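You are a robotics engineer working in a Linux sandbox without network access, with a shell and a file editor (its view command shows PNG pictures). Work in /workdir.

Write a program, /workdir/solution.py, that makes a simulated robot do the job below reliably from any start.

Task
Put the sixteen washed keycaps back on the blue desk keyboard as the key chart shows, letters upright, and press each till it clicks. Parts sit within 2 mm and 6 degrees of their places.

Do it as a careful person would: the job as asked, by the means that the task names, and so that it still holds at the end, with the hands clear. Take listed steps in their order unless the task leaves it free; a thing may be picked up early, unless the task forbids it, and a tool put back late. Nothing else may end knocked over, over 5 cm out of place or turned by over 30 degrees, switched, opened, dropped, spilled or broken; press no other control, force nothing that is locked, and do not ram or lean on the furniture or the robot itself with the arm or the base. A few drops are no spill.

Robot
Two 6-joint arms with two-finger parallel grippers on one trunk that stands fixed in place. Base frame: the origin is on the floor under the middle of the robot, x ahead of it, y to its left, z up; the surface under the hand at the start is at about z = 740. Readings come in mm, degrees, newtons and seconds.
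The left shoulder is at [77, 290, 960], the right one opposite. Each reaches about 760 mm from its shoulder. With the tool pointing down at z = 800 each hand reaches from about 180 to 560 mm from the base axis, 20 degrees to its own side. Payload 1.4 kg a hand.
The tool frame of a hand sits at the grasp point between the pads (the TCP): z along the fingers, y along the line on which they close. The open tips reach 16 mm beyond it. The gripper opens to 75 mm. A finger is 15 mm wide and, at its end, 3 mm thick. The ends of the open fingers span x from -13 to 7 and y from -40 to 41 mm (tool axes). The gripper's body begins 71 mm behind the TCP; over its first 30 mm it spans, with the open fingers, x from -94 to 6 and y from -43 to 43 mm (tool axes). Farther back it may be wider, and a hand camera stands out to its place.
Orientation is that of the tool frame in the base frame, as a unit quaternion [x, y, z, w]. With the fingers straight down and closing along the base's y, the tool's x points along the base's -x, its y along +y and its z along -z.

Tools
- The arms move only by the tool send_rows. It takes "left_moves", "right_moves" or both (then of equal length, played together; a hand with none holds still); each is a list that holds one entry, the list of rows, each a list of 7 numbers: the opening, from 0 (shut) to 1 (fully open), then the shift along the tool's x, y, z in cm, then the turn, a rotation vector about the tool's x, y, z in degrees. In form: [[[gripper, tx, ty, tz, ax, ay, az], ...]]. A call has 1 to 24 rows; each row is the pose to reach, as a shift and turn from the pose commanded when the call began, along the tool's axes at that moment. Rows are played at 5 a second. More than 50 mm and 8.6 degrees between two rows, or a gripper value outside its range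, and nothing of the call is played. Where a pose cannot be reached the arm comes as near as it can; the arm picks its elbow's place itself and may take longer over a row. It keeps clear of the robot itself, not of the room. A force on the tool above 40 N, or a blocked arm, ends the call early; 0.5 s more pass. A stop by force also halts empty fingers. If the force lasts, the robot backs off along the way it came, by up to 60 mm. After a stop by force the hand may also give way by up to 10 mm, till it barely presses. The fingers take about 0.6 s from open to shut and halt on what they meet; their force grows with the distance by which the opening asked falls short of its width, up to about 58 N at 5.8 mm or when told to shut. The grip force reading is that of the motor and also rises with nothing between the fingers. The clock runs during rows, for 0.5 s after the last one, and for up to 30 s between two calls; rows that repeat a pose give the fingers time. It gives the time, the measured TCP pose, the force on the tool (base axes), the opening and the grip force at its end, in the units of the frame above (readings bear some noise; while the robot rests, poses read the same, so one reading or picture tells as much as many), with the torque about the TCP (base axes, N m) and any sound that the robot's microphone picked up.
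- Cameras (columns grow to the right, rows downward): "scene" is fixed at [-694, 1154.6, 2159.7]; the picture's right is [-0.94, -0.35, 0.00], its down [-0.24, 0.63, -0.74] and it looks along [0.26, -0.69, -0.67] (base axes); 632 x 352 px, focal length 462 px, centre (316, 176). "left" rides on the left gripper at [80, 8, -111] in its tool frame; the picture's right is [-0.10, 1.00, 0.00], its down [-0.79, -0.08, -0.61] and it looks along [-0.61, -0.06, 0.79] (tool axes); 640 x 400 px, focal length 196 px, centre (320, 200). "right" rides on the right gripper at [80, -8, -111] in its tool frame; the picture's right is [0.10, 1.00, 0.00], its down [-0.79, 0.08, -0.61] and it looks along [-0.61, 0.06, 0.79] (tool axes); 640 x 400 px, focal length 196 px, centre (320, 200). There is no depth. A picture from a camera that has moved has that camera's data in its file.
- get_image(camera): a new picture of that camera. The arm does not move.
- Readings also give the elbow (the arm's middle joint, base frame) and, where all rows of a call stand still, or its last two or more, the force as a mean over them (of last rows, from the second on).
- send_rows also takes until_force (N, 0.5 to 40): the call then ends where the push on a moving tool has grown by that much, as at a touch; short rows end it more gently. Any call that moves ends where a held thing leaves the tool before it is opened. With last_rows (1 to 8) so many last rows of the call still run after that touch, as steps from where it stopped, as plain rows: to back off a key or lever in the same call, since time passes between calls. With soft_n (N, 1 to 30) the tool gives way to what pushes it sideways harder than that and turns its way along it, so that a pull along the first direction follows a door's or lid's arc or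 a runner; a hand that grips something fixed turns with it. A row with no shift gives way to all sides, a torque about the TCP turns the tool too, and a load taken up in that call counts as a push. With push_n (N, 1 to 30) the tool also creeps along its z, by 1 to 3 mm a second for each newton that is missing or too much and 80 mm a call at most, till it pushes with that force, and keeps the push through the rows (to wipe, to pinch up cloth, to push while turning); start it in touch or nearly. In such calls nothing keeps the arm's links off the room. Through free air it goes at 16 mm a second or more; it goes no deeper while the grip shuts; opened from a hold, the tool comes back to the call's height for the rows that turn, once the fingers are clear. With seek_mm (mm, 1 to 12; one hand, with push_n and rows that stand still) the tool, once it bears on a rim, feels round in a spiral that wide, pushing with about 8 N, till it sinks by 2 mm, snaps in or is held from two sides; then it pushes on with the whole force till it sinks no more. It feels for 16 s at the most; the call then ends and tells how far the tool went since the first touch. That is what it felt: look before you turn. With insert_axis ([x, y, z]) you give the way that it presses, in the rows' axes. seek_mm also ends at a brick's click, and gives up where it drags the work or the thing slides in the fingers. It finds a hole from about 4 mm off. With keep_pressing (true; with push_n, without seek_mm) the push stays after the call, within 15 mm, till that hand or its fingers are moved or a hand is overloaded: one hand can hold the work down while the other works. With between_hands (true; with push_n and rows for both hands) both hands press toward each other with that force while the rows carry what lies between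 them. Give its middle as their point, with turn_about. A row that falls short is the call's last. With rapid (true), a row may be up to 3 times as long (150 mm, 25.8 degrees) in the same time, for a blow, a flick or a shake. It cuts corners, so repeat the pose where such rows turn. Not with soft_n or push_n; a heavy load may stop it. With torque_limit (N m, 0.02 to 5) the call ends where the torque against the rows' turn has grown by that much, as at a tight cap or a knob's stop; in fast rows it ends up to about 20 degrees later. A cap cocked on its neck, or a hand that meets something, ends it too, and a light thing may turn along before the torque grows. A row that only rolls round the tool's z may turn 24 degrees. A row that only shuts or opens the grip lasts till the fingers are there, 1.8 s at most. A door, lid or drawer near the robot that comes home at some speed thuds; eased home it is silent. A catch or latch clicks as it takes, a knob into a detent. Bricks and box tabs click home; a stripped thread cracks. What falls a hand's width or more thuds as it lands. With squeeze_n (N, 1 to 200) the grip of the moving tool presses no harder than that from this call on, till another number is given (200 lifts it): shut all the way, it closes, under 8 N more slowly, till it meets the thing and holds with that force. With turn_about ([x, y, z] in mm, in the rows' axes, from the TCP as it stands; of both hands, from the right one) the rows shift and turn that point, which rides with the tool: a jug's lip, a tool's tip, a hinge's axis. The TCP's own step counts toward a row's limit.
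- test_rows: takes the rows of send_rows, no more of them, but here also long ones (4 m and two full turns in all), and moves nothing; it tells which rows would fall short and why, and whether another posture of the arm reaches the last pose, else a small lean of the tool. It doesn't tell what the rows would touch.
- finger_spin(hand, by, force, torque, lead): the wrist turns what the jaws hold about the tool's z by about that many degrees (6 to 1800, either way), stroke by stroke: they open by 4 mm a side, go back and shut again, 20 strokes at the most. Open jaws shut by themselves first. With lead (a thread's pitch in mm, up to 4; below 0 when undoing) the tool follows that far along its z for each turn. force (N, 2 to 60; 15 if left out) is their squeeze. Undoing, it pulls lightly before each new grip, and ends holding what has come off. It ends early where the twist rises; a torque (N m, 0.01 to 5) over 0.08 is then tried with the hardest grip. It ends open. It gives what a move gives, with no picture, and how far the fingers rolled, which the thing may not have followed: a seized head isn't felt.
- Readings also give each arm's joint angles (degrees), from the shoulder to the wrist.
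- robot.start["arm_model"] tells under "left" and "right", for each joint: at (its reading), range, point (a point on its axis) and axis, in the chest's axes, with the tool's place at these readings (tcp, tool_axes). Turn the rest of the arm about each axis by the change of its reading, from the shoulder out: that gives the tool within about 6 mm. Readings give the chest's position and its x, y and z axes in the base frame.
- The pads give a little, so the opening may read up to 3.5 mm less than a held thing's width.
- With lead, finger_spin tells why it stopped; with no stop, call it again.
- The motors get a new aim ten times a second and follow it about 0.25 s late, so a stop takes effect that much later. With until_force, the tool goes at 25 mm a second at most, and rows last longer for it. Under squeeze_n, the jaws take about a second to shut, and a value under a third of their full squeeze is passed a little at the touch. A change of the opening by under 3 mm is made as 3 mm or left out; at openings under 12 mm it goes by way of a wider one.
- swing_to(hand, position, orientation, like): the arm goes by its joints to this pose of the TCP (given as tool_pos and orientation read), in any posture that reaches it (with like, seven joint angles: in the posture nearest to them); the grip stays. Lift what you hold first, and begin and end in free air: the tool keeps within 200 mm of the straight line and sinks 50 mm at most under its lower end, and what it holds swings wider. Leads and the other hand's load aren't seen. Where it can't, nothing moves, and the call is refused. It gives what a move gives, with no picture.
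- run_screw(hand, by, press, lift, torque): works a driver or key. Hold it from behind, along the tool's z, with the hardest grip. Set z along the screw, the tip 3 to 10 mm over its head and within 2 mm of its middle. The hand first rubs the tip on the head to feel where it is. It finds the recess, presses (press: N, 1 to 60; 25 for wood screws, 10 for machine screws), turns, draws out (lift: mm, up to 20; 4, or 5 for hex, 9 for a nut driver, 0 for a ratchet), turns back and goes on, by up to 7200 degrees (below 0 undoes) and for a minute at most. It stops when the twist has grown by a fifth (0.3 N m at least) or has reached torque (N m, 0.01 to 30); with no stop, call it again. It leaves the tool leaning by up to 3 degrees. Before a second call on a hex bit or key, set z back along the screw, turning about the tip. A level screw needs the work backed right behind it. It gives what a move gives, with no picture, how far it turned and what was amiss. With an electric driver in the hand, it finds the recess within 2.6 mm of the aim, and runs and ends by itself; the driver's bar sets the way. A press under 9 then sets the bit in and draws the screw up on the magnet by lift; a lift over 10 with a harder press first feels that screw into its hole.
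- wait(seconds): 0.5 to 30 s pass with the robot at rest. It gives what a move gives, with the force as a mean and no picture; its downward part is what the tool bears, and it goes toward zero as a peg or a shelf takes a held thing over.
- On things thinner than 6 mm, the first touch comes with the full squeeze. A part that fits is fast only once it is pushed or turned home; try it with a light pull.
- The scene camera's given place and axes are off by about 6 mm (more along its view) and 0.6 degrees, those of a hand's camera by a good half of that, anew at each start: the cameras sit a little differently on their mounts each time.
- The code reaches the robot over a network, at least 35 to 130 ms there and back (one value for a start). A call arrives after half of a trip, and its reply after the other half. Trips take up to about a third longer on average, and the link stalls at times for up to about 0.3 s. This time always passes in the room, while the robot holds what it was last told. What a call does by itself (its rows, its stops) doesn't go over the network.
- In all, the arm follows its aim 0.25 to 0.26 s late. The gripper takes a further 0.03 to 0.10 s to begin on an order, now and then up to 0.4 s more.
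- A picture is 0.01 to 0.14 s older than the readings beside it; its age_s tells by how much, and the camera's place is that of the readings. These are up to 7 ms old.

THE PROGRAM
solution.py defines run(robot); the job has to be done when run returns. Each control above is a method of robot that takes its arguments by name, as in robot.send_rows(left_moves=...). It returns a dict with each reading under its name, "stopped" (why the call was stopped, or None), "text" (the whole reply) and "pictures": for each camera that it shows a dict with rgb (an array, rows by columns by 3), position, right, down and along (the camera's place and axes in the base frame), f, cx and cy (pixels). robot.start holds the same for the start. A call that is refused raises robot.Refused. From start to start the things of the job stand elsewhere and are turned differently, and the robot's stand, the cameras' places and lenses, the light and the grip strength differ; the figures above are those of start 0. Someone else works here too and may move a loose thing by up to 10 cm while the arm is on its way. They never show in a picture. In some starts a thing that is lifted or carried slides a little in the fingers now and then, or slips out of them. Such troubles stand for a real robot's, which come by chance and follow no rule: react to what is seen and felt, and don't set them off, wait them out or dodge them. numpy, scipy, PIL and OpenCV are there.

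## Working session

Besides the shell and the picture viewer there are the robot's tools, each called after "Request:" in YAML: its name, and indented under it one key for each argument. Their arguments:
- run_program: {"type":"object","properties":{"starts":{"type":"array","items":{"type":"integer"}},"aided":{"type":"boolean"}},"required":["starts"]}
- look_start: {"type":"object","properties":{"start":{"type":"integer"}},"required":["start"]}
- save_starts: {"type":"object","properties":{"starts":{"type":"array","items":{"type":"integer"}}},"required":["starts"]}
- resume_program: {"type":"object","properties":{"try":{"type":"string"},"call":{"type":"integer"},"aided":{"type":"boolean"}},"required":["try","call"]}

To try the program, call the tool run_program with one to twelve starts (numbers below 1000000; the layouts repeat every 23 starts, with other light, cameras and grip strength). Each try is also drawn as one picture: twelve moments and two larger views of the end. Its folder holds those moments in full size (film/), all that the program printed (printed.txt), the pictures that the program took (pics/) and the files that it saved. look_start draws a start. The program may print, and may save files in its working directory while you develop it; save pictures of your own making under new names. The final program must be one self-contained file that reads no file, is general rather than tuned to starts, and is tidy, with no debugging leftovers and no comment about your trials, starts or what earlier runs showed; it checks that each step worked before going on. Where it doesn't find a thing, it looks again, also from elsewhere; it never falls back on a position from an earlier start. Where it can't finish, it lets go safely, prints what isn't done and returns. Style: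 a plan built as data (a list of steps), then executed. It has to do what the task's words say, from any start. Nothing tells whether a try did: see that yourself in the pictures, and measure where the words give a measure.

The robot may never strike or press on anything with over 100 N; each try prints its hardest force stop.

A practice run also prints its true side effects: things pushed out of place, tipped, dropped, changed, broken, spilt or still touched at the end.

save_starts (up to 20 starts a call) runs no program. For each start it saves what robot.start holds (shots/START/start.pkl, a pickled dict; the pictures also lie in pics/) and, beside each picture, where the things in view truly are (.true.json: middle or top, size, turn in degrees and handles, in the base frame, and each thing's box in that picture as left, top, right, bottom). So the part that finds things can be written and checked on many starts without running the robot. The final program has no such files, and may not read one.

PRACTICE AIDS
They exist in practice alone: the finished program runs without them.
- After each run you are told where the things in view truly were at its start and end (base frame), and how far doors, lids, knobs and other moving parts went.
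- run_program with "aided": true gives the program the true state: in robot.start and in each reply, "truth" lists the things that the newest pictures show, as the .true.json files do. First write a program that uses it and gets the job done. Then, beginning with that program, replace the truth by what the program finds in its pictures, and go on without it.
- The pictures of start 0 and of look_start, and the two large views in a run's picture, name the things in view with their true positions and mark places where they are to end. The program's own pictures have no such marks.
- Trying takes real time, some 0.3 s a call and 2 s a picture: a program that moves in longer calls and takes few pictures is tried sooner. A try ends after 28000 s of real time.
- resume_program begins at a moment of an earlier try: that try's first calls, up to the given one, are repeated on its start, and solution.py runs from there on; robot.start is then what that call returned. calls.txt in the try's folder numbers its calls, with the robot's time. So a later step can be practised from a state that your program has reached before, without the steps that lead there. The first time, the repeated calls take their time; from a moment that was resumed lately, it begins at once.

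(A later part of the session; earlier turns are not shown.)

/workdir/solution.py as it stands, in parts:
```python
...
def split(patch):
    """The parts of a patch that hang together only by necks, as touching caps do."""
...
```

Request:
run_program:
  starts: [6900,6901,6902,6903,6904,6905,6906,6907,6908,6909,6910,6911]

```text
start 6900: the program ran to its end; ended at 1497 s after 702 calls; force stops 0; side effects: none; picture: runs/076_start6900/film.png
truly, at the start (base frame, mm): blue desk keyboard middle [335.0, 152.0, 753.0], turned -82.0 degrees; three keycap middle [349.0, -50.0, 745.0], turned 21.0 degrees; seven keycap middle [383.0, 368.0, 745.0], turned -117.0 degrees; back keycap middle [285.0, -187.0, 745.0], turned -177.0 degrees; tab keycap middle [500.0, -84.0, 745.0], turned 105.0 degrees; letter w keycap middle [374.0, -231.0, 745.0], turned -125.0 degrees; letter r keycap middle [471.0, 137.0, 745.0], turned -90.0 degrees; letter y keycap middle [537.0, 97.0, 745.0], turned -118.0 degrees; letter p keycap middle [562.0, -247.0, 745.0], turned -61.0 degrees; letter d keycap middle [579.0, 165.0, 745.0], turned -118.0 degrees; letter g keycap middle [437.0, -89.0, 745.0], turned -143.0 degrees; letter k keycap middle [477.0, 88.0, 745.0], turned -147.0 degrees; enter keycap middle [502.0, -137.0, 745.0], turned 167.0 degrees; letter c keycap middle [503.0, 13.0, 745.0], turned 1.0 degrees; letter b keycap middle [498.0, 192.0, 745.0], turned 15.0 degrees; letter m keycap middle [632.0, 7.0, 745.0], turned -170.0 degrees
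truly, at the end (base frame, mm): blue desk keyboard middle [334.0, 152.0, 753.0], turned -82.0 degrees; seven keycap middle [372.0, 157.0, 761.0], turned -81.0 degrees; back keycap middle [388.0, 34.0, 761.0], turned -82.0 degrees; tab keycap middle [336.0, 282.0, 761.0], turned -83.0 degrees; letter y keycap middle [352.0, 164.0, 761.0], turned -82.0 degrees; letter p keycap middle [362.0, 88.0, 761.0], turned -82.0 degrees; letter k keycap middle [339.0, 119.0, 761.0], turned -82.0 degrees; enter keycap middle [350.0, 31.0, 761.0], turned -83.0 degrees; letter m keycap middle [318.0, 126.0, 761.0], turned -82.0 degrees; space bar middle [295.0, 158.0, 761.0], turned 98.0 degrees; green lithium cell middle [458.0, 460.0, 754.0], turned 180.0 degrees; green lithium cell middle [458.0, 410.0, 754.0], turned 0.0 degrees; green lithium cell middle [458.0, 510.0, 754.0], turned 180.0 degrees; pink cell rest middle [458.0, 460.0, 744.0], turned -90.0 degrees; green guard board middle [556.0, 465.0, 754.0], turned -90.0 degrees; pink board rack middle [556.0, 465.0, 745.0], turned -90.0 degrees
16 of 16 caps have clicked home.

start 6901: the program ran to its end; ended at 1667 s after 733 calls; force stops 0; side effects: none; picture: runs/076_start6901/film.png
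truly, at the start (base frame, mm): blue desk keyboard middle [470.0, -50.0, 753.0], turned -89.0 degrees; three keycap middle [319.0, -376.0, 745.0], turned -123.0 degrees; seven keycap middle [543.0, 170.0, 745.0], turned -4.0 degrees; back keycap middle [597.0, -107.0, 745.0], turned 137.0 degrees; tab keycap middle [351.0, -233.0, 745.0], turned -17.0 degrees; letter w keycap middle [378.0, -22.0, 745.0], turned 153.0 degrees; letter r keycap middle [211.0, 93.0, 745.0], turned -128.0 degrees; letter y keycap middle [323.0, 38.0, 745.0], turned -76.0 degrees; letter p keycap middle [365.0, -102.0, 745.0], turned 26.0 degrees; letter d keycap middle [556.0, 111.0, 745.0], turned 106.0 degrees; letter g keycap middle [559.0, -199.0, 745.0], turned -47.0 degrees; letter k keycap middle [347.0, -335.0, 745.0], turned -53.0 degrees; enter keycap middle [569.0, 20.0, 745.0], turned 175.0 degrees; letter c keycap middle [600.0, 69.0, 745.0], turned -90.0 degrees; letter b keycap middle [310.0, -29.0, 745.0], turned -83.0 degrees; letter m keycap middle [507.0, 247.0, 745.0], turned 117.0 degrees
truly, at the end (base frame, mm): blue desk keyboard middle [469.0, -51.0, 753.0], turned -89.0 degrees; three keycap middle [506.0, 26.0, 761.0], turned -89.0 degrees; seven keycap middle [507.0, -50.0, 761.0], turned -90.0 degrees; back keycap middle [509.0, -174.0, 761.0], turned -89.0 degrees; tab keycap middle [487.0, 78.0, 761.0], turned -89.0 degrees; letter w keycap middle [487.0, 35.0, 761.0], turned -88.0 degrees; letter r keycap middle [488.0, -3.0, 761.0], turned -89.0 degrees; letter y keycap middle [488.0, -41.0, 761.0], turned -89.0 degrees; letter p keycap middle [489.0, -117.0, 761.0], turned -89.0 degrees; letter d keycap middle [468.0, 11.0, 761.0], turned -89.0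 degrees; letter g keycap middle [469.0, -27.0, 761.0], turned -87.0 degrees; letter k keycap middle [470.0, -84.0, 761.0], turned -89.0 degrees; enter keycap middle [471.0, -172.0, 761.0], turned -89.0 degrees; letter c keycap middle [450.0, 1.0, 761.0], turned -91.0 degrees; letter b keycap middle [450.0, -37.0, 761.0], turned -89.0 degrees; letter m keycap middle [450.0, -75.0, 761.0], turned -89.0 degrees
16 of 16 caps have clicked home.

start 6902: the program ran to its end; ended at 1322 s after 604 calls; force stops 0; side effects: none; picture: runs/076_start6902/film.png
truly, at the start (base frame, mm): blue desk keyboard middle [410.0, -110.0, 753.0], turned 94.0 degrees; three keycap middle [201.0, -88.0, 745.0], turned 113.0 degrees; seven keycap middle [579.0, 68.0, 745.0], turned 126.0 degrees; back keycap middle [383.0, -403.0, 745.0], turned 6.0 degrees; tab keycap middle [567.0, 142.0, 745.0], turned 66.0 degrees; letter w keycap middle [573.0, -350.0, 745.0], turned 137.0 degrees; letter r keycap middle [236.0, 10.0, 745.0], turned 83.0 degrees; letter y keycap middle [373.0, 161.0, 745.0], turned -143.0 degrees; letter p keycap middle [580.0, -221.0, 745.0], turned 39.0 degrees; letter d keycap middle [259.0, 158.0, 745.0], turned 99.0 degrees; letter g keycap middle [625.0, -145.0, 745.0], turned 15.0 degrees; letter k keycap middle [628.0, -68.0, 745.0], turned -105.0 degrees; enter keycap middle [336.0, 97.0, 745.0], turned -7.0 degrees; letter c keycap middle [569.0, 21.0, 745.0], turned 81.0 degrees; letter b keycap middle [405.0, -351.0, 745.0], turned 173.0 degrees; letter m keycap middle [518.0, 194.0, 745.0], turned -177.0 degrees
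truly, at the end (base frame, mm): blue desk keyboard middle [410.0, -110.0, 753.0], turned 94.0 degrees; three keycap middle [378.0, -189.0, 761.0], turned 93.0 degrees; seven keycap middle [372.0, -113.0, 761.0], turned 95.0 degrees; back keycap middle [363.0, 10.0, 761.0], turned 94.0 degrees; tab keycap middle [401.0, -240.0, 761.0], turned 95.0 degrees; letter w keycap middle [398.0, -197.0, 761.0], turned 94.0 degrees; letter r keycap middle [395.0, -159.0, 761.0], turned 94.0 degrees; letter y keycap middle [392.0, -121.0, 761.0], turned 95.0 degrees; letter p keycap middle [386.0, -45.0, 761.0], turned 95.0 degrees; letter d keycap middle [415.0, -172.0, 761.0], turned 95.0 degrees; letter g keycap middle [412.0, -134.0, 761.0], turned 96.0 degrees; letter k keycap middle [408.0, -77.0, 761.0], turned 95.0 degrees; enter keycap middle [401.0, 11.0, 761.0], turned 94.0 degrees; letter c keycap middle [433.0, -161.0, 761.0], turned 95.0 degrees; letter b keycap middle [430.0, -123.0, 761.0], turned 94.0 degrees; letter m keycap middle [427.0, -85.0, 761.0], turned 93.0 degrees
16 of 16 caps have clicked home.

start 6903: the program ran to its end; ended at 1537 s after 663 calls; force stops 0; side effects: none; picture: runs/076_start6903/film.png
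truly, at the start (base frame, mm): blue desk keyboard middle [417.0, 1.0, 753.0], turned -90.0 degrees; three keycap middle [217.0, -55.0, 745.0], turned -117.0 degrees; seven keycap middle [585.0, 22.0, 745.0], turned 131.0 degrees; back keycap middle [582.0, -154.0, 745.0], turned 110.0 degrees; tab keycap middle [217.0, 17.0, 745.0], turned 179.0 degrees; letter w keycap middle [336.0, -309.0, 745.0], turned 26.0 degrees; letter r keycap middle [301.0, 18.0, 745.0], turned 87.0 degrees; letter y keycap middle [234.0, 60.0, 745.0], turned -81.0 degrees; letter p keycap middle [407.0, -339.0, 745.0], turned -21.0 degrees; letter d keycap middle [295.0, 77.0, 745.0], turned 153.0 degrees; letter g keycap middle [448.0, -239.0, 745.0], turned 78.0 degrees; letter k keycap middle [579.0, -90.0, 745.0], turned -53.0 degrees; enter keycap middle [309.0, -140.0, 745.0], turned 173.0 degrees; letter c keycap middle [234.0, 233.0, 745.0], turned -130.0 degrees; letter b keycap middle [516.0, 158.0, 745.0], turned 131.0 degrees; letter m keycap middle [637.0, 200.0, 745.0], turned -65.0 degrees
truly, at the end (base frame, mm): blue desk keyboard middle [417.0, 1.0, 753.0], turned -90.0 degrees; three keycap middle [455.0, 77.0, 761.0], turned -89.0 degrees; seven keycap middle [455.0, 1.0, 761.0], turned -90.0 degrees; back keycap middle [456.0, -123.0, 761.0], turned -90.0 degrees; tab keycap middle [435.0, 130.0, 761.0], turned -89.0 degrees; letter w keycap middle [435.0, 87.0, 761.0], turned -90.0 degrees; letter r keycap middle [436.0, 49.0, 761.0], turned -89.0 degrees; letter y keycap middle [436.0, 10.0, 761.0], turned -89.0 degrees; letter p keycap middle [436.0, -66.0, 761.0], turned -88.0 degrees; letter d keycap middle [417.0, 63.0, 761.0], turned -89.0 degrees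; letter g keycap middle [417.0, 25.0, 761.0], turned -90.0 degrees; letter k keycap middle [417.0, -33.0, 761.0], turned -90.0 degrees; enter keycap middle [418.0, -121.0, 761.0], turned -90.0 degrees; letter c keycap middle [398.0, 53.0, 761.0], turned -90.0 degrees; letter b keycap middle [398.0, 15.0, 761.0], turned -89.0 degrees; letter m keycap middle [398.0, -23.0, 761.0], turned -90.0 degrees
16 of 16 caps have clicked home.

start 6904: the program ran to its end; ended at 1558 s after 695 calls; force stops 0; side effects: none; picture: runs/076_start6904/film.png
truly, at the start (base frame, mm): blue desk keyboard middle [289.0, 2.0, 753.0], turned 38.0 degrees; three keycap middle [301.0, -249.0, 745.0], turned 63.0 degrees; seven keycap middle [595.0, 0.0, 745.0], turned 105.0 degrees; back keycap middle [386.0, -188.0, 745.0], turned 16.0 degrees; tab keycap middle [437.0, -388.0, 745.0], turned 55.0 degrees; letter w keycap middle [513.0, -220.0, 745.0], turned -95.0 degrees; letter r keycap middle [576.0, 351.0, 745.0], turned 115.0 degrees; letter y keycap middle [514.0, 237.0, 745.0], turned 151.0 degrees; letter p keycap middle [252.0, -166.0, 745.0], turned -77.0 degrees; letter d keycap middle [490.0, 304.0, 745.0], turned -115.0 degrees; letter g keycap middle [588.0, -67.0, 745.0], turned 117.0 degrees; letter k keycap middle [246.0, -204.0, 745.0], turned -63.0 degrees; enter keycap middle [495.0, 137.0, 745.0], turned -103.0 degrees; letter c keycap middle [528.0, 46.0, 745.0], turned -103.0 degrees; letter b keycap middle [443.0, -309.0, 745.0], turned -151.0 degrees; letter m keycap middle [442.0, 256.0, 745.0], turned 94.0 degrees
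truly, at the end (base frame, mm): blue desk keyboard middle [317.0, -27.0, 753.0], turned 34.0 degrees; three keycap middle [233.0, -38.0, 761.0], turned 35.0 degrees; seven keycap middle [295.0, 5.0, 761.0], turned 35.0 degrees; back keycap middle [398.0, 75.0, 761.0], turned 35.0 degrees; tab keycap middle [200.0, -83.0, 761.0], turned 36.0 degrees; letter w keycap middle [235.0, -59.0, 761.0], turned 34.0 degrees; letter r keycap middle [267.0, -38.0, 761.0], turned 34.0 degrees; letter y keycap middle [298.0, -16.0, 761.0], turned 33.0 degrees; letter p keycap middle [361.0, 27.0, 761.0], turned 35.0 degrees; letter d keycap middle [266.0, -62.0, 761.0], turned 34.0 degrees; letter g keycap middle [297.0, -40.0, 761.0], turned 34.0 degrees; letter k keycap middle [344.0, -8.0, 761.0], turned 34.0 degrees; enter keycap middle [417.0, 42.0, 761.0], turned 34.0 degrees; letter c keycap middle [284.0, -72.0, 761.0], turned 34.0 degrees; letter b keycap middle [316.0, -50.0, 761.0], turned 35.0 degrees; letter m keycap middle [347.0, -29.0, 761.0], turned 34.0 degrees
16 of 16 caps have clicked home.

start 6905: the program ran to its end; ended at 1548 s after 674 calls; force stops 0; side effects: none; picture: runs/076_start6905/film.png
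truly, at the start (base frame, mm): blue desk keyboard middle [472.0, 100.0, 753.0], turned -90.0 degrees; three keycap middle [367.0, -40.0, 745.0], turned -137.0 degrees; seven keycap middle [302.0, 229.0, 745.0], turned -77.0 degrees; back keycap middle [273.0, 45.0, 745.0], turned 131.0 degrees; tab keycap middle [622.0, 37.0, 745.0], turned -158.0 degrees; letter w keycap middle [549.0, 18.0, 745.0], turned -95.0 degrees; letter r keycap middle [572.0, 223.0, 745.0], turned -122.0 degrees; letter y keycap middle [456.0, 301.0, 745.0], turned 69.0 degrees; letter p keycap middle [566.0, -43.0, 745.0], turned -10.0 degrees; letter d keycap middle [377.0, 81.0, 745.0], turned -116.0 degrees; letter g keycap middle [399.0, -102.0, 745.0], turned -130.0 degrees; enter keycap middle [279.0, 110.0, 745.0], turned 142.0 degrees; letter c keycap middle [672.0, 88.0, 745.0], turned 100.0 degrees; letter b keycap middle [469.0, -105.0, 745.0], turned -131.0 degrees; letter m keycap middle [342.0, 126.0, 745.0], turned 22.0 degrees; space bar middle [580.0, 349.0, 745.0], turned 149.0 degrees
truly, at the end (base frame, mm): blue desk keyboard middle [471.0, 100.0, 753.0], turned -90.0 degrees; three keycap middle [510.0, 176.0, 761.0], turned -90.0 degrees; seven keycap middle [509.0, 100.0, 761.0], turned -90.0 degrees; back keycap middle [509.0, -24.0, 761.0], turned -90.0 degrees; tab keycap middle [491.0, 228.0, 761.0], turned -90.0 degrees; letter w keycap middle [491.0, 186.0, 761.0], turned -90.0 degrees; letter r keycap middle [491.0, 147.0, 761.0], turned -90.0 degrees; letter y keycap middle [490.0, 109.0, 761.0], turned -90.0 degrees; letter p keycap middle [490.0, 33.0, 761.0], turned -88.0 degrees; letter d keycap middle [472.0, 162.0, 761.0], turned -90.0 degrees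; letter g keycap middle [471.0, 124.0, 761.0], turned -90.0 degrees; letter k keycap middle [471.0, 67.0, 761.0], turned -90.0 degrees; enter keycap middle [471.0, -22.0, 761.0], turned -90.0 degrees; letter c keycap middle [452.0, 152.0, 761.0], turned -91.0 degrees; letter b keycap middle [452.0, 114.0, 761.0], turned -90.0 degrees; letter m keycap middle [452.0, 76.0, 761.0], turned -90.0 degrees
16 of 16 caps have clicked home.

start 6906: the program ran to its end; ended at 1845 s after 857 calls; force stops 0; side effects: none; picture: runs/076_start6906/film.png
truly, at the start (base frame, mm): blue desk keyboard middle [464.0, 42.0, 753.0], turned -94.0 degrees; three keycap middle [441.0, -322.0, 745.0], turned 115.0 degrees; seven keycap middle [227.0, 196.0, 745.0], turned -39.0 degrees; back keycap middle [560.0, -324.0, 745.0], turned 107.0 degrees; tab keycap middle [556.0, -93.0, 745.0], turned -78.0 degrees; letter w keycap middle [565.0, -200.0, 745.0], turned -147.0 degrees; letter r keycap middle [667.0, 158.0, 745.0], turned -78.0 degrees; letter y keycap middle [629.0, 324.0, 745.0], turned 159.0 degrees; letter p keycap middle [565.0, -145.0, 745.0], turned 76.0 degrees; letter d keycap middle [256.0, 79.0, 745.0], turned 100.0 degrees; letter g keycap middle [457.0, -182.0, 745.0], turned 17.0 degrees; letter k keycap middle [503.0, -326.0, 745.0], turned 58.0 degrees; enter keycap middle [356.0, 67.0, 745.0], turned 114.0 degrees; letter c keycap middle [589.0, 170.0, 745.0], turned 52.0 degrees; letter b keycap middle [340.0, -18.0, 745.0], turned -49.0 degrees; letter m keycap middle [564.0, 101.0, 745.0], turned 144.0 degrees
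truly, at the end (base frame, mm): blue desk keyboard middle [463.0, 42.0, 753.0], turned -94.0 degrees; three keycap middle [506.0, 116.0, 761.0], turned -94.0 degrees; seven keycap middle [501.0, 40.0, 761.0], turned -94.0 degrees; back keycap middle [494.0, -84.0, 761.0], turned -93.0 degrees; tab keycap middle [490.0, 170.0, 761.0], turned -94.0 degrees; letter w keycap middle [488.0, 127.0, 761.0], turned -94.0 degrees; letter r keycap middle [485.0, 89.0, 761.0], turned -94.0 degrees; letter y keycap middle [483.0, 51.0, 761.0], turned -94.0 degrees; letter p keycap middle [478.0, -25.0, 761.0], turned -93.0 degrees; letter d keycap middle [467.0, 104.0, 761.0], turned -94.0 degrees; letter g keycap middle [465.0, 66.0, 761.0], turned -89.0 degrees; letter k keycap middle [461.0, 9.0, 761.0], turned -93.0 degrees; enter keycap middle [456.0, -79.0, 761.0], turned -94.0 degrees; letter c keycap middle [448.0, 96.0, 761.0], turned -94.0 degrees; letter b keycap middle [445.0, 58.0, 761.0], turned -94.0 degrees; letter m keycap middle [443.0, 20.0, 761.0], turned -94.0 degrees
16 of 16 caps have clicked home.

start 6907: the program ran to its end; ended at 1571 s after 724 calls; force stops 0; side effects: none; picture: runs/076_start6907/film.png
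truly, at the start (base frame, mm): blue desk keyboard middle [416.0, 27.0, 753.0], turned -91.0 degrees; three keycap middle [273.0, -252.0, 745.0], turned -71.0 degrees; seven keycap middle [507.0, 49.0, 745.0], turned -119.0 degrees; back keycap middle [392.0, -319.0, 745.0], turned -92.0 degrees; tab keycap middle [264.0, -182.0, 745.0], turned 124.0 degrees; letter w keycap middle [581.0, -112.0, 745.0], turned -38.0 degrees; letter r keycap middle [544.0, 252.0, 745.0], turned 160.0 degrees; letter y keycap middle [495.0, 240.0, 745.0], turned 114.0 degrees; letter p keycap middle [308.0, -158.0, 745.0], turned -175.0 degrees; letter d keycap middle [595.0, 236.0, 745.0], turned -61.0 degrees; letter g keycap middle [268.0, 67.0, 745.0], turned -105.0 degrees; letter k keycap middle [460.0, -152.0, 745.0], turned 137.0 degrees; enter keycap middle [417.0, 294.0, 745.0], turned 106.0 degrees; letter c keycap middle [519.0, 141.0, 745.0], turned 124.0 degrees; letter b keycap middle [415.0, -183.0, 745.0], turned -3.0 degrees; letter m keycap middle [329.0, 316.0, 745.0], turned -64.0 degrees
truly, at the end (base frame, mm): blue desk keyboard middle [415.0, 28.0, 753.0], turned -91.0 degrees; three keycap middle [454.0, 103.0, 761.0], turned -92.0 degrees; seven keycap middle [453.0, 27.0, 761.0], turned -91.0 degrees; back keycap middle [451.0, -97.0, 761.0], turned -91.0 degrees; tab keycap middle [436.0, 156.0, 761.0], turned -90.0 degrees; letter w keycap middle [436.0, 113.0, 761.0], turned -93.0 degrees; letter r keycap middle [435.0, 75.0, 761.0], turned -91.0 degrees; letter y keycap middle [434.0, 37.0, 761.0], turned -91.0 degrees; letter p keycap middle [433.0, -39.0, 761.0], turned -91.0 degrees; letter d keycap middle [416.0, 90.0, 761.0], turned -92.0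 degrees; letter g keycap middle [415.0, 52.0, 761.0], turned -91.0 degrees; letter k keycap middle [414.0, -5.0, 761.0], turned -90.0 degrees; enter keycap middle [413.0, -93.0, 761.0], turned -92.0 degrees; letter c keycap middle [397.0, 81.0, 761.0], turned -91.0 degrees; letter b keycap middle [396.0, 43.0, 761.0], turned -89.0 degrees; letter m keycap middle [396.0, 5.0, 761.0], turned -91.0 degrees
16 of 16 caps have clicked home.

start 6908: the program ran to its end; ended at 1789 s after 812 calls; force stops 0; side effects: none; picture: runs/076_start6908/film.png
truly, at the start (base frame, mm): blue desk keyboard middle [480.0, 46.0, 753.0], turned -91.0 degrees; three keycap middle [577.0, 75.0, 745.0], turned -160.0 degrees; seven keycap middle [477.0, 278.0, 745.0], turned -124.0 degrees; back keycap middle [293.0, -148.0, 745.0], turned -97.0 degrees; tab keycap middle [623.0, -58.0, 745.0], turned 148.0 degrees; letter w keycap middle [357.0, 37.0, 745.0], turned 22.0 degrees; letter r keycap middle [520.0, 352.0, 745.0], turned -149.0 degrees; letter y keycap middle [657.0, 56.0, 745.0], turned 123.0 degrees; letter p keycap middle [520.0, -198.0, 745.0], turned -116.0 degrees; letter d keycap middle [629.0, 4.0, 745.0], turned -34.0 degrees; letter g keycap middle [317.0, -50.0, 745.0], turned -147.0 degrees; letter k keycap middle [460.0, -320.0, 745.0], turned 102.0 degrees; enter keycap middle [656.0, 193.0, 745.0], turned -17.0 degrees; letter c keycap middle [693.0, 113.0, 745.0], turned -122.0 degrees; letter b keycap middle [318.0, -98.0, 745.0], turned -103.0 degrees; letter m keycap middle [297.0, 225.0, 745.0], turned 59.0 degrees
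truly, at the end (base frame, mm): blue desk keyboard middle [480.0, 46.0, 753.0], turned -91.0 degrees; three keycap middle [520.0, 122.0, 761.0], turned -91.0 degrees; seven keycap middle [518.0, 45.0, 761.0], turned -91.0 degrees; back keycap middle [515.0, -78.0, 761.0], turned -91.0 degrees; tab keycap middle [502.0, 174.0, 761.0], turned -91.0 degrees; letter w keycap middle [501.0, 132.0, 761.0], turned -92.0 degrees; letter r keycap middle [500.0, 93.0, 761.0], turned -92.0 degrees; letter y keycap middle [499.0, 55.0, 761.0], turned -91.0 degrees; letter p keycap middle [497.0, -21.0, 761.0], turned -91.0 degrees; letter d keycap middle [481.0, 108.0, 761.0], turned -92.0 degrees; letter g keycap middle [480.0, 70.0, 761.0], turned -92.0 degrees; letter k keycap middle [479.0, 13.0, 761.0], turned -91.0 degrees; enter keycap middle [477.0, -75.0, 761.0], turned -92.0 degrees; letter c keycap middle [462.0, 99.0, 761.0], turned -91.0 degrees; letter b keycap middle [461.0, 61.0, 761.0], turned -91.0 degrees; letter m keycap middle [460.0, 23.0, 761.0], turned -91.0 degrees
16 of 16 caps have clicked home.

start 6909: the program ran to its end; ended at 1710 s after 753 calls; force stops 0; side effects: none; picture: runs/076_start6909/film.png
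truly, at the start (base frame, mm): blue desk keyboard middle [428.0, -19.0, 753.0], turned -90.0 degrees; three keycap middle [320.0, -181.0, 745.0], turned -167.0 degrees; seven keycap middle [338.0, -84.0, 745.0], turned 75.0 degrees; back keycap middle [497.0, -370.0, 745.0], turned 158.0 degrees; tab keycap middle [606.0, -275.0, 745.0], turned 15.0 degrees; letter w keycap middle [400.0, -349.0, 745.0], turned 13.0 degrees; letter r keycap middle [575.0, 35.0, 745.0], turned 157.0 degrees; letter y keycap middle [606.0, 172.0, 745.0], turned -141.0 degrees; letter p keycap middle [308.0, -40.0, 745.0], turned 161.0 degrees; letter d keycap middle [270.0, -41.0, 745.0], turned 80.0 degrees; letter g keycap middle [277.0, -234.0, 745.0], turned 14.0 degrees; letter k keycap middle [436.0, -226.0, 745.0], turned -161.0 degrees; enter keycap middle [490.0, 194.0, 745.0], turned -159.0 degrees; letter c keycap middle [566.0, 205.0, 745.0], turned 106.0 degrees; letter b keycap middle [555.0, -197.0, 745.0], turned -149.0 degrees; letter m keycap middle [301.0, -119.0, 745.0], turned -166.0 degrees
truly, at the end (base frame, mm): blue desk keyboard middle [428.0, -19.0, 753.0], turned -90.0 degrees; three keycap middle [465.0, 57.0, 761.0], turned -92.0 degrees; seven keycap middle [466.0, -19.0, 761.0], turned -89.0 degrees; back keycap middle [467.0, -143.0, 761.0], turned -90.0 degrees; tab keycap middle [446.0, 109.0, 761.0], turned -90.0 degrees; letter w keycap middle [446.0, 66.0, 761.0], turned -89.0 degrees; letter r keycap middle [446.0, 28.0, 761.0], turned -91.0 degrees; letter y keycap middle [447.0, -10.0, 761.0], turned -90.0 degrees; letter p keycap middle [447.0, -86.0, 761.0], turned -89.0 degrees; letter d keycap middle [427.0, 43.0, 761.0], turned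 -90.0 degrees; letter g keycap middle [427.0, 4.0, 761.0], turned -90.0 degrees; letter k keycap middle [428.0, -53.0, 761.0], turned -89.0 degrees; enter keycap middle [428.0, -141.0, 761.0], turned -90.0 degrees; letter c keycap middle [408.0, 33.0, 761.0], turned -89.0 degrees; letter b keycap middle [408.0, -5.0, 761.0], turned -89.0 degrees; letter m keycap middle [409.0, -43.0, 761.0], turned -89.0 degrees
16 of 16 caps have clicked home.

start 6910: the program ran to its end; ended at 1976 s after 859 calls; force stops 0; side effects: none; picture: runs/076_start6910/film.png
truly, at the start (base frame, mm): blue desk keyboard middle [513.0, -263.0, 753.0], turned -6.0 degrees; three keycap middle [490.0, 71.0, 745.0], turned -82.0 degrees; seven keycap middle [289.0, 35.0, 745.0], turned -180.0 degrees; back keycap middle [318.0, -267.0, 745.0], turned -23.0 degrees; tab keycap middle [481.0, 131.0, 745.0], turned -149.0 degrees; letter w keycap middle [654.0, 22.0, 745.0], turned 51.0 degrees; letter r keycap middle [416.0, 146.0, 745.0], turned -87.0 degrees; letter y keycap middle [445.0, 44.0, 745.0], turned 162.0 degrees; letter p keycap middle [443.0, -79.0, 745.0], turned -122.0 degrees; letter d keycap middle [344.0, 279.0, 745.0], turned -22.0 degrees; letter g keycap middle [536.0, -24.0, 745.0], turned 57.0 degrees; letter k keycap middle [283.0, -87.0, 745.0], turned 24.0 degrees; enter keycap middle [550.0, -128.0, 745.0], turned 109.0 degrees; letter c keycap middle [398.0, 256.0, 745.0], turned -17.0 degrees; letter b keycap middle [361.0, 10.0, 745.0], turned 154.0 degrees; letter m keycap middle [420.0, -23.0, 745.0], turned -66.0 degrees
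truly, at the end (base frame, mm): blue desk keyboard middle [513.0, -262.0, 753.0], turned -6.0 degrees; three keycap middle [441.0, -217.0, 761.0], turned -5.0 degrees; back keycap middle [640.0, -237.0, 761.0], turned -6.0 degrees; tab keycap middle [387.0, -230.0, 761.0], turned -6.0 degrees; letter w keycap middle [430.0, -235.0, 761.0], turned -6.0 degrees; letter r keycap middle [468.0, -238.0, 761.0], turned -6.0 degrees; letter d keycap middle [451.0, -256.0, 761.0], turned -6.0 degrees; enter keycap middle [634.0, -275.0, 761.0], turned -7.0 degrees; space bar middle [497.0, -299.0, 761.0], turned 174.0 degrees; green lithium cell middle [458.0, 460.0, 754.0], turned 180.0 degrees; green lithium cell middle [458.0, 410.0, 754.0], turned 180.0 degrees; pink cell rest middle [458.0, 410.0, 744.0], turned -90.0 degrees; green lithium cell middle [458.0, 360.0, 754.0], turned 0.0 degrees; lower battery shell middle [460.0, 630.0, 746.0], turned -90.0 degrees; green guard board middle [556.0, 415.0, 754.0], turned -90.0 degrees; pink board rack middle [556.0, 415.0, 745.0], turned -90.0 degrees
16 of 16 caps have clicked home.

start 6911: the program ran to its end; ended at 1738 s after 783 calls; force stops 0; side effects: none; picture: runs/076_start6911/film.png
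truly, at the start (base frame, mm): blue desk keyboard middle [383.0, 46.0, 753.0], turned -3.0 degrees; three keycap middle [480.0, -247.0, 745.0], turned -170.0 degrees; seven keycap middle [611.0, -21.0, 745.0], turned 42.0 degrees; back keycap middle [535.0, -251.0, 745.0], turned -50.0 degrees; tab keycap middle [332.0, -319.0, 745.0], turned -78.0 degrees; letter w keycap middle [343.0, -77.0, 745.0], turned 40.0 degrees; letter r keycap middle [422.0, 233.0, 745.0], turned 5.0 degrees; letter d keycap middle [531.0, -46.0, 745.0], turned 70.0 degrees; letter g keycap middle [436.0, -403.0, 745.0], turned 130.0 degrees; letter k keycap middle [517.0, -203.0, 745.0], turned -77.0 degrees; enter keycap middle [461.0, 163.0, 745.0], turned -126.0 degrees; letter c keycap middle [393.0, 155.0, 745.0], turned 12.0 degrees; letter b keycap middle [287.0, -117.0, 745.0], turned 94.0 degrees; letter m keycap middle [485.0, -106.0, 745.0], turned 160.0 degrees; space bar middle [633.0, 172.0, 745.0], turned -93.0 degrees; green lithium cell middle [458.0, 310.0, 754.0], turned 0.0 degrees
truly, at the end (base frame, mm): blue desk keyboard middle [383.0, 46.0, 753.0], turned -3.0 degrees; three keycap middle [309.0, 88.0, 761.0], turned -3.0 degrees; seven keycap middle [385.0, 84.0, 761.0], turned -4.0 degrees; back keycap middle [508.0, 77.0, 761.0], turned -2.0 degrees; tab keycap middle [255.0, 71.0, 761.0], turned -4.0 degrees; letter w keycap middle [298.0, 69.0, 761.0], turned -3.0 degrees; letter r keycap middle [336.0, 67.0, 761.0], turned -3.0 degrees; letter y keycap middle [374.0, 65.0, 761.0], turned -3.0 degrees; letter p keycap middle [450.0, 61.0, 761.0], turned -3.0 degrees; letter d keycap middle [321.0, 49.0, 761.0], turned -3.0 degrees; letter g keycap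 middle [359.0, 47.0, 761.0], turned -2.0 degrees; letter k keycap middle [416.0, 44.0, 761.0], turned -3.0 degrees; enter keycap middle [504.0, 39.0, 761.0], turned -3.0 degrees; letter c keycap middle [329.0, 29.0, 761.0], turned -2.0 degrees; letter b keycap middle [367.0, 27.0, 761.0], turned -3.0 degrees; letter m keycap middle [405.0, 25.0, 761.0], turned -3.0 degrees
16 of 16 caps have clicked home.
```

```bash
cd /workdir && cp solution.py final_v11.py && python3 dev/endview.py 076; cat /tmp/g5.py | head -30; ls runs/076_start6906 | head; grep -n -i click runs/076_start6906/calls.txt | cut -c1-160 | head -20
```

```text
import glob,re,pickle,sys,numpy as np
rows=[]
for d in sorted(sum((glob.glob(f'/workdir/runs/{r}_start*') for r in sys.argv[1:]),[])):
    try: L=open(d+'/out.txt').read().split('\n'); G=pickle.load(open(d+'/log.pkl','rb'))
    except Exception: continue
    fin={}
    for e in G:
        if e['k']=='look' and 'keyboard' in e['truth']:
            for n,t in e['truth'].items():
                if n in e['seated']: fin[n]=((t['yaw']-e['truth']['keyboard']['yaw']+90)%180-90)
    cur={}
    for i,l in enumerate(L):
        if m:=re.search(r' (?:pick \S+|reach) (left|right) p(-?\d+) s\S+ w(\d+)',l): cur=dict(p=int(m[2]),w=int(m[3]),anch=0,re='reach' in l,F=0)
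        elif m:=re.search(r' grip ([\d.]+) ',l): cur['g']=cur['l']=float(m[1])
        elif 'anchor' in l and 'g' in cur: cur['anch']=1
        elif m:=re.search(r' load \[.*\] ([\d.]+)',l): cur['l']=float(m[1])
        elif m:=re.search(r' push \(0, 0, -(\d+)\) off .* open ([\d.]+)',l): cur['F']=int(m[1]); cur['o']=float(m[2])
        elif m:=re.search(r' OK (\S+)',l):
            r=re.search(r'release ([\d.]+)',L[i+1]); cur['r']=float(r[1]) if r else None
            if m[1] in fin: rows.append((d.split('/')[-1],m[1],fin[m[1]],dict(cur)))
            cur={}
y=np.abs([r[2] for r in rows]); print(len(rows),np.bincount(np.rint(y).astype(int)))
for r in rows:
    c=r[3]
    if abs(r[2])>=3 or c.get('anch') or (c.get('g') and c.get('r') and abs(c['g']-c['r'])>0.7): print(r[0][:3],r[0][9:],r[1],r[2],' '.join(f'{k}{v}' for k,v in c.items()))
calls.txt
film
film.png
pics
printed.txt
solution.py
```

View /workdir/v/a.png

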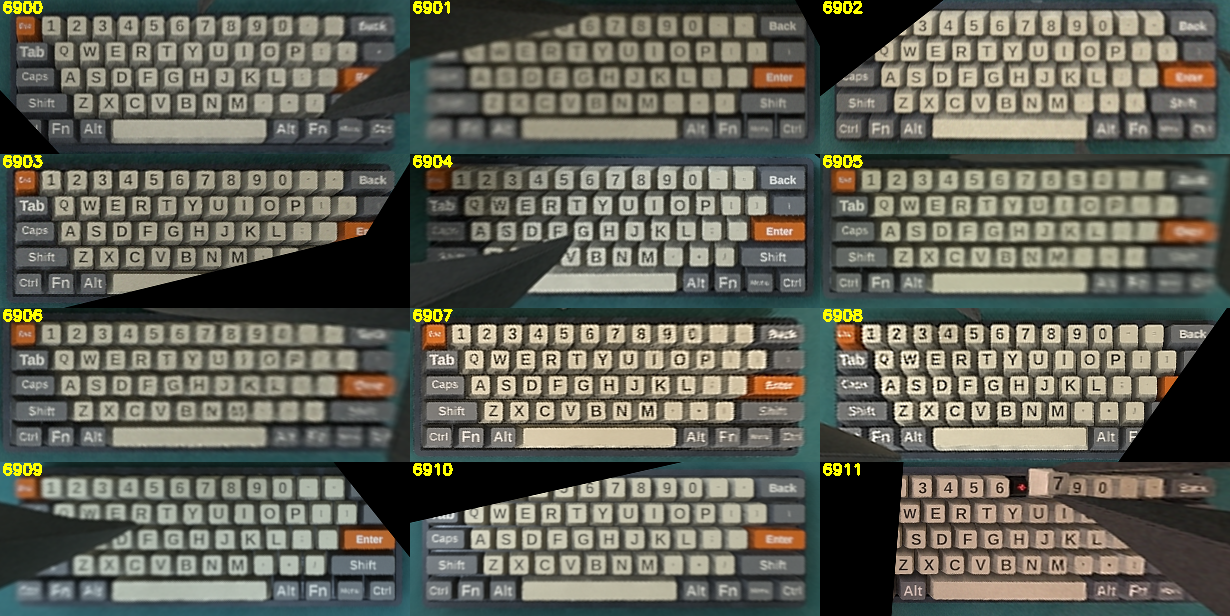

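```bash
cd /workdir && sed -n 200,206p runs/076_start6906/calls.txt | cut -c1-200; cat > /tmp/fg.py <<'E'
import sys,glob,json,cv2,numpy as np,importlib.util
spec=importlib.util.spec_from_file_location('s','/workdir/solution.py'); S=importlib.util.module_from_spec(spec); spec.loader.exec_module(S)
run,gx,gy=sys.argv[1],float(sys.argv[2]),float(sys.argv[3])
fs=sorted(glob.glob(run+'/pics/*.json'),key=lambda f:int(f.split('/')[-1].split('_')[0]))
for f in fs:
    if 'scene' in f or 'true' in f: continue
    d=json.load(open(f))
    cam=np.eye(4); cam[:3,:3]=np.array([d['right'],d['down'],d['along']]).T; cam[:3,3]=d['position']
    sg=1 if 'left' in f else -1
    m=np.eye(4); m[:3,:3]=np.array([[-.1*sg,1,0],[-.79,-.08*sg,-.61],[-.61,-.06*sg,.79]]).T; m[:3,3]=(78,8*sg,-127)
    tip=cam@np.linalg.inv(m)
    if np.hypot(tip[0,3]-gx,tip[1,3]-gy)<22 and tip[2,3]<830: print(f.split('/')[-1],tip[:3,3].round(),tip[:3,2].round(2))
E
python3 /tmp/fg.py runs/076_start6906 465 66; echo; python3 /tmp/fg.py runs/074_start4622 429 32
```

```text
200 339.1 s get_image
201 342.7 s send_rows
202 346.0 s send_rows
203 349.4 s send_rows
204 352.9 s send_rows
205 354.1 s send_rows
206 355.8 s send_rows
347_right.json [469.  68. 803.] [ 0.45 -0.03 -0.89]
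349_right.json [468.  71. 782.] [ 0.46 -0.01 -0.89]
609_left.json [483.  78. 779.] [-0.04 -0.23 -0.97]

198_left.json [445.  47. 779.] [ 0.03 -0.2  -0.98]
253_right.json [437.  44. 801.] [ 0.03  0.21 -0.98]
255_right.json [433.  43. 782.] [ 0.01  0.2  -0.98]
257_right.json [433.  43. 781.] [ 0.    0.2  -0.98]
273_right.json [433.  43. 782.] [-0.    0.2  -0.98]
```

```bash
cd /workdir && python3 - <<'E'
import glob,cv2,numpy as np
rows=[]
for run,lo,hi in (('runs/076_start6906',325,350),('runs/074_start4622',235,258)):
    fs=[f for f in sorted(glob.glob(run+'/pics/*right.png'),key=lambda f:int(f.split('/')[-1].split('_')[0])) if lo<=int(f.split('/')[-1].split('_')[0])<=hi][-4:]
    r=[]
    for f in fs:
        im=cv2.resize(cv2.imread(f)[140:215,283:358],None,fx=4,fy=4,interpolation=cv2.INTER_CUBIC)
        cv2.putText(im,f.split('/')[-1][:4],(2,14),0,0.5,(0,255,255),2); r.append(im)
    rows.append(np.hstack(r))
cv2.imwrite('v/a.png',np.vstack(rows))
E
```

```text
(no output)
```

View /workdir/v/a.png

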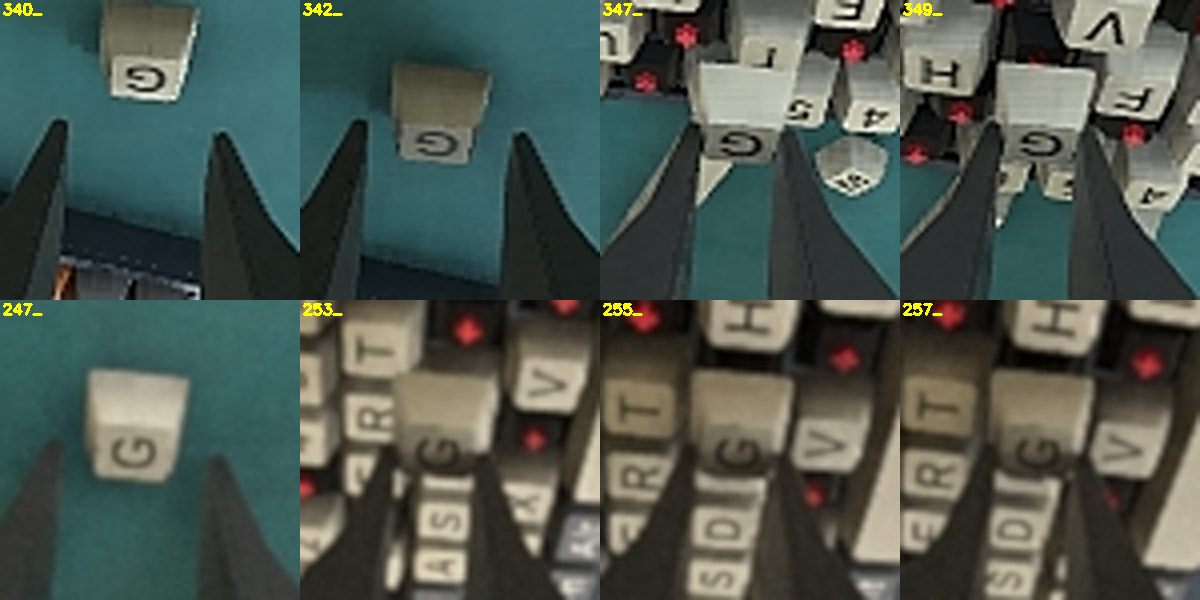

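```bash
cd /workdir && ls -t /tmp/*.py | head -12; grep -l legend_turn /tmp/*.py dev/*.py; for f in $(grep -l 'legend_turn\|twist' /tmp/*.py | xargs ls -t | head -2); do echo "== $f"; cat $f | cut -c1-220 | head -48; done; ls runs/*/log.pkl | sed 's/runs.\(...\).*/\1/' | uniq -c | tail -12 | tr '\n' ' '
```

```text
/tmp/fg.py
/tmp/e2.py
/tmp/g5.py
/tmp/e1.py
/tmp/g6.py
/tmp/g4.py
/tmp/g3.py
/tmp/g2.py
/tmp/g1.py
/tmp/e6.py
/tmp/f1.py
/tmp/e5.py
== final_v11.py
"""Put the sixteen washed keycaps back on the keyboard and press each till it clicks.

The hand cameras find the keyboard and read the loose caps. A Kalman filter learns from every
picture how far each arm truly lies from its readings. Each cap is gripped by two side faces,
carried low to its stem and pushed down till it clicks.

Units are mm, degrees and newtons; a pose is a 4 x 4 matrix. A hand's pose is that of its tip, the
middle of the fingers' ends. A cap's frame lies in its open base, x along the legend and z up.
"""
import base64
import contextlib
import copy
import itertools
import math
from collections import namedtuple

import cv2
import numpy as np
from scipy.ndimage import map_coordinates
from scipy.spatial.transform import Rotation
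from scipy.special import ndtr

# ---------------------------------------------------------------- the keyboard and its caps

TABLE = 740.0
KEY_TOPS = 766.0
KEY_PITCH = 19.05
BOARD_HALF = (149.0, 54.0)
KEYS_HALF = (143, 48)
CAP_HEIGHT = 11.0
CAP_TAPER = 2.3
CAP_WALL = 1.3

CHART = (
    "Esc 1 2 3 4 5 6 7 8 9 0 - = Back:2",
    "Tab:1.5 Q W E R T Y U I O P [ ] \\:1.5",
    "Caps:1.75 A S D F G H J K L ; ' Enter:2.25",
    "Shift:2.25 Z X C V B N M , . / RShift:2.75",
    "Ctrl:1.25 Fn:1.25 Alt:1.25 Space:6.25 RAlt:1.25 RFn:1.25 Menu:1.25 RCtrl:1.25",
)
WASHED = "Space Tab Back Enter W R Y P D G K C B M 3 7".split()

# All legends as they lie on the keyboard: a one-bit PNG of SHEET_SCALE pixels a millimetre.
SHEET_SCALE = 3
SHEET_PNG = """
iVBORw0KGgoAAAANSUhEUgAAA1sAAAEhAQAAAAChYYcmAAALpklEQVR42u2dv4/byBXHSc9hJ4WhudKFQAbIP7DBFdEBhHhA/hEDV6RlkOJ4sCBysUDU
edtU8b+RJgkFAdnu/BfkQmELNykouDADM5pIfG+o96hZSlo7AS6Yb7G0JHI+nJk3b8g3P+x5Tk5OTk5OTj8JhXgo24NfwMeg/at03h4zdkUM5yi4QlYX
wGJIL64hBTh4UwbTbfJCw48ZJB/DQTUXwMzNwzXhFr6d01z7uqQww+RXnCMfYXUEt4uXbklhemJFYX6Vtt+mMyiDwJas0Pu/UR+2AFg1Bpi2wGSONQmw
== runs
      1 058       2 059       2 060       1 061       1 062       8 063       4 066       1 068       6 069       2 070       1 071       1 072 cat: runs: Is a directory
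```

```bash
cd /workdir && cat /tmp/g6.py | cut -c1-240; python3 - <<'E'
import pickle
G=pickle.load(open('/workdir/runs/069_start16/log.pkl','rb')) if False else None
import glob
f=sorted(glob.glob('/workdir/runs/069*/log.pkl'))[0]
G=pickle.load(open(f,'rb'))
e=[e for e in G if e['k']=='look' and e.get('load')][0]
print({k:(type(v).__name__) for k,v in e.items()})
E
```

```text
import re,glob,numpy as np
R=[]
for f in sorted(glob.glob('/workdir/runs/0[45][1-5]_*/out.txt')):
    g=None;pop=0
    for l in open(f):
        m=re.search(r'(?:pick (\S+)|reach) (\w+) p(-?\d+) s\S+ w(\d+)',l)
        if m: g=(int(m[3]),int(m[4])); pop=0
        m=re.search(r'push (\d+) off \[\s*(\S+)\s+(\S+)\s+(\S+?)\s*\].*open (\S+) True',l)
        if m: last=(float(m[1]),float(m[4]),float(m[5]))
        if 'pop' in l: pop=1
        m=re.search(r'OK (\S+)',l)
        if m: name=m[1]
        m=re.search(r'release (\S+) -> (\S+)',l)
        if m and g and g[1]==18 and 'STUCK' not in l and float(m[1])>10: R.append((abs(g[0]),*last,float(m[1]),float(m[2])-float(m[1]),pop)); g=None
R=np.array(R); print('pitch force dz open0 open1 gain pop'); print(R[R[:,6]>0])
for lo,hi in ((13,13.9),(13.9,14.2),(14.2,14.5),(14.5,14.8),(14.8,16)):
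    for p in (0,1):
        m=(R[:,4]>=lo)&(R[:,4]<hi)&((R[:,0]>12)==p)
        if m.any(): print(lo,hi,'steep' if p else 'p12',m.sum(),'gain %.2f min %.1f'%(R[m,5].mean(),R[m,5].min()),'end %.2f'%(R[m,4]+R[m,5]).mean())
{'k': 'str', 'n': 'int', 'side': 'str', 'q': 'ndarray', 'opening': 'float', 'mount': 'ndarray', 'tip': 'ndarray', 'truth': 'dict', 'step': 'str', 'load': 'tuple', 'board': 'ndarray', 'seated': 'set'}
```

```bash
cd /workdir && cat /tmp/g4.py | cut -c1-240 | head -40; sed -n '/^def grasps/,/^def /p' src/p5_plan.py | head -30; grep -n 'self.mount' src/p4_arm.py
```

```text
exec(open('/workdir/dev/sc.py').read())
import os,sys
A=[]
for run in sorted(os.listdir('/workdir/runs')):
    if run[:3] not in sys.argv[1:] or not os.path.exists(f'/workdir/runs/{run}/log.pkl'): continue
    L=[e for e in pickle.load(open(f'/workdir/runs/{run}/log.pkl','rb')) if e['k']=='look']
    hist={}
    for e in L:
        k=e['truth'].get('keyboard')
        if not k: continue
        for n in e['seated']:
            t=e['truth'].get(n)
            if t:
                p=apply(inverse(level(*k['centre'][:2],0,k['yaw'])),t['centre']); y=(t['yaw']-k['yaw']+90)%180-90 if n=='Space' else (t['yaw']-k['yaw']+180)%360-180
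                hist.setdefault(n,[]).append((e['n'],p[0]-KEYS[n].x,p[1]-KEYS[n].y,p[2],y,t['tilt']))
    for n,h in hist.items():
        h=np.array(h); A.append(h[-1,1:])
        if abs(h[-1,4])>2.5 or h[-1,3]!=761 or length(h[-1,1:3])>1.5 or h[-1,5]>2:
            ch=[0]+[i for i in range(1,len(h)) if np.abs(h[i,3:]-h[i-1,3:]).max()>0.5]
            print(run,n,[tuple(h[i].round(1).tolist()) for i in ch][:5])
A=np.array(A); print(len(A),np.unique(np.abs(A[:,3]),return_counts=True),np.unique(A[:,2],return_counts=True))
def grasps(key, T, height=GRIP_HEIGHT):
    """Ways to hold a cap that lies at T by two opposite faces."""
    widths = {1: 18.0, 2: CAP_HEIGHT + 2} if is_bar(key) else {0: 2 * key.half, 1: 18.0}
    for side, (axis, width), sign, pitch in itertools.product(SIDES, widths.items(), (1, -1), PITCHES):
        x, y, z = sign * T[:3, axis]
        if abs(z) > 0.3:
            continue
        if upright(T):
            places, reach = [(0, 0, height)], -lowest_edge(pitch)
        elif is_bar(key):
            places, reach = [(0, 0, CAP_HEIGHT / 2)] if axis == 2 else [(-50, 0, 1), (50, 0, 1)], (0, 0, 3.5)
        else:
            places, reach = [(0, 0, 1)], (0, 0, 3.5)
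        for place in places:
            hand = level(*apply(T, place), math.degrees(math.atan2(-x, y))) @ turn("y", 180 - pitch) @ shift(*reach)
            yield Grasp(side, inverse(T) @ hand, width, pitch, 0)


def rough_grasps(key, T):
50:        self.mount = inverse(self.command) @ pose_from(axes, data["position"])
64:        return Picture(data, self.side, self.q, self.opening, self.mount, self.load)
```

```bash
cd /workdir && cat dev/sc.py | head -30 | cut -c1-200; sed -n 40,64p src/p4_arm.py; grep -n "'look'" -B3 -A6 dev/debug.py | cut -c1-220 | head -30
```

```text
exec(open('/workdir/dev/off.py').read()); exec(open('/workdir/dev/lk.py').read())
def scene_of(e):
    sc=Scene(); sc.estimate.put('keyboard',e['board']); sc.has_keyboard=True; sc.seated=set(e['seated']); cam=e['tip']@e['mount']
    sc.camera=lambda p:cam
    def see(picture,name,rough,*a): sc.estimate.put(name,rough); return True
    sc.estimate.see=see
    return sc
        self.command = self.read(robot.start)
        self.asked_opening = self.opening
        self.command_known = True
        self.droop = USUAL_DROOP
        self.load = None
        self.clicked = False
        self.pops = []  # where the tip was when a cap was heard to pop loose
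        self.parked = False
        data = robot.start["pictures"][side]
        axes = Rotation.from_matrix(np.array([data["right"], data["down"], data["along"]]).T)
        self.mount = inverse(self.command) @ pose_from(axes, data["position"])

    def read(self, reply):
        tcp = pose_from(Rotation.from_quat(reply[f"{self.side}_orientation"]), reply[f"{self.side}_tool_pos"])
        self.q = backward(self.side, tcp @ TCP_TO_TIP)
        self.opening, self.joint_readings = reply[f"{self.side}_opening"], reply[f"{self.side}_joint angles"]
        self.estimate.moved(self.side, self.q)
        return tcp @ TCP_TO_TIP

    def tip(self):
        return self.estimate.tip(self.side, self.q)

    def look(self):
        data = self.robot.get_image(camera=self.side)["pictures"][self.side]
        return Picture(data, self.side, self.q, self.opening, self.mount, self.load)
45-    t = _S['truth'].get(n); return t and (t['centre'], t['yaw'], t['tilt'], t['foot_top_z'])
46-def _g(g): return '%s p%d s%d w%d' % (g.side, g.pitch, g.skew, g.width)
47-def _look(s, r):
48:    r.n = _S['n']; _LOG.append(dict(k='look', n=_S['n'], side=s.side, q=s.q, opening=s.opening, mount=s.mount, tip=s.tip(), truth=_S['truth'], step=_S.get('step'), load=s.load and (s.load.key.name, s.load.pose),
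49-        board=s.estimate.pose('keyboard') if 'keyboard' in s.estimate.placed else None, seated=set(_S['job'].scene.seated)))
50:_wrap(Arm, 'look', after=_look)
51-def _settled(s, r, T, tolerance=0, tries=0, point=(0, 0, 0)): P('    settle', r, apply(s.tip(), point) - apply(T, point), 'droop', s.droop)
52-_wrap(Arm, 'settle', after=_settled)
53-_wrap(Arm, 'push', after=lambda s, r, T, force, **k: P('    push', force, 'off', s.tip()[:3, 3] - T[:3, 3], 'F', _S['reply'][s.side + '_contact_force'], 'open', s.opening, s.clicked))
54-_wrap(Estimate, 'feel', before=lambda s, side, q, point, height: P('    feel h %.2f est %.2f' % (height - TABLE, apply(s.tip(side, q), point)[2] - TABLE)))
55-_see = Estimate.see
56-def _see2(s, picture, name, rough, points, pixels, noise):
```

Request:
save_starts:
  starts: [4600,4601,4602,4603,4604,4605,4606,4607,4608,4609,4610,4611,4612,4613,4614,4615,4616,4617,4618,4619]

```text
shots/4600: start.pkl, pics/000_scene.true.json, pics/000_right.true.json, pics/000_left.true.json
shots/4601: start.pkl, pics/000_scene.true.json, pics/000_right.true.json, pics/000_left.true.json
shots/4602: start.pkl, pics/000_scene.true.json, pics/000_right.true.json, pics/000_left.true.json
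shots/4603: start.pkl, pics/000_scene.true.json, pics/000_right.true.json, pics/000_left.true.json
shots/4604: start.pkl, pics/000_scene.true.json, pics/000_right.true.json, pics/000_left.true.json
shots/4605: start.pkl, pics/000_scene.true.json, pics/000_right.true.json, pics/000_left.true.json
shots/4606: start.pkl, pics/000_scene.true.json, pics/000_right.true.json, pics/000_left.true.json
shots/4607: start.pkl, pics/000_scene.true.json, pics/000_right.true.json, pics/000_left.true.json
shots/4608: start.pkl, pics/000_scene.true.json, pics/000_right.true.json, pics/000_left.true.json
shots/4609: start.pkl, pics/000_scene.true.json, pics/000_right.true.json, pics/000_left.true.json
shots/4610: start.pkl, pics/000_scene.true.json, pics/000_right.true.json, pics/000_left.true.json
shots/4611: start.pkl, pics/000_scene.true.json, pics/000_right.true.json, pics/000_left.true.json
shots/4612: start.pkl, pics/000_scene.true.json, pics/000_right.true.json, pics/000_left.true.json
shots/4613: start.pkl, pics/000_scene.true.json, pics/000_right.true.json, pics/000_left.true.json
shots/4614: start.pkl, pics/000_scene.true.json, pics/000_right.true.json, pics/000_left.true.json
shots/4615: start.pkl, pics/000_scene.true.json, pics/000_right.true.json, pics/000_left.true.json
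shots/4616: start.pkl, pics/000_scene.true.json, pics/000_right.true.json, pics/000_left.true.json
shots/4617: start.pkl, pics/000_scene.true.json, pics/000_right.true.json, pics/000_left.true.json
shots/4618: start.pkl, pics/000_scene.true.json, pics/000_right.true.json, pics/000_left.true.json
shots/4619: start.pkl, pics/000_scene.true.json, pics/000_right.true.json, pics/000_left.true.json
```

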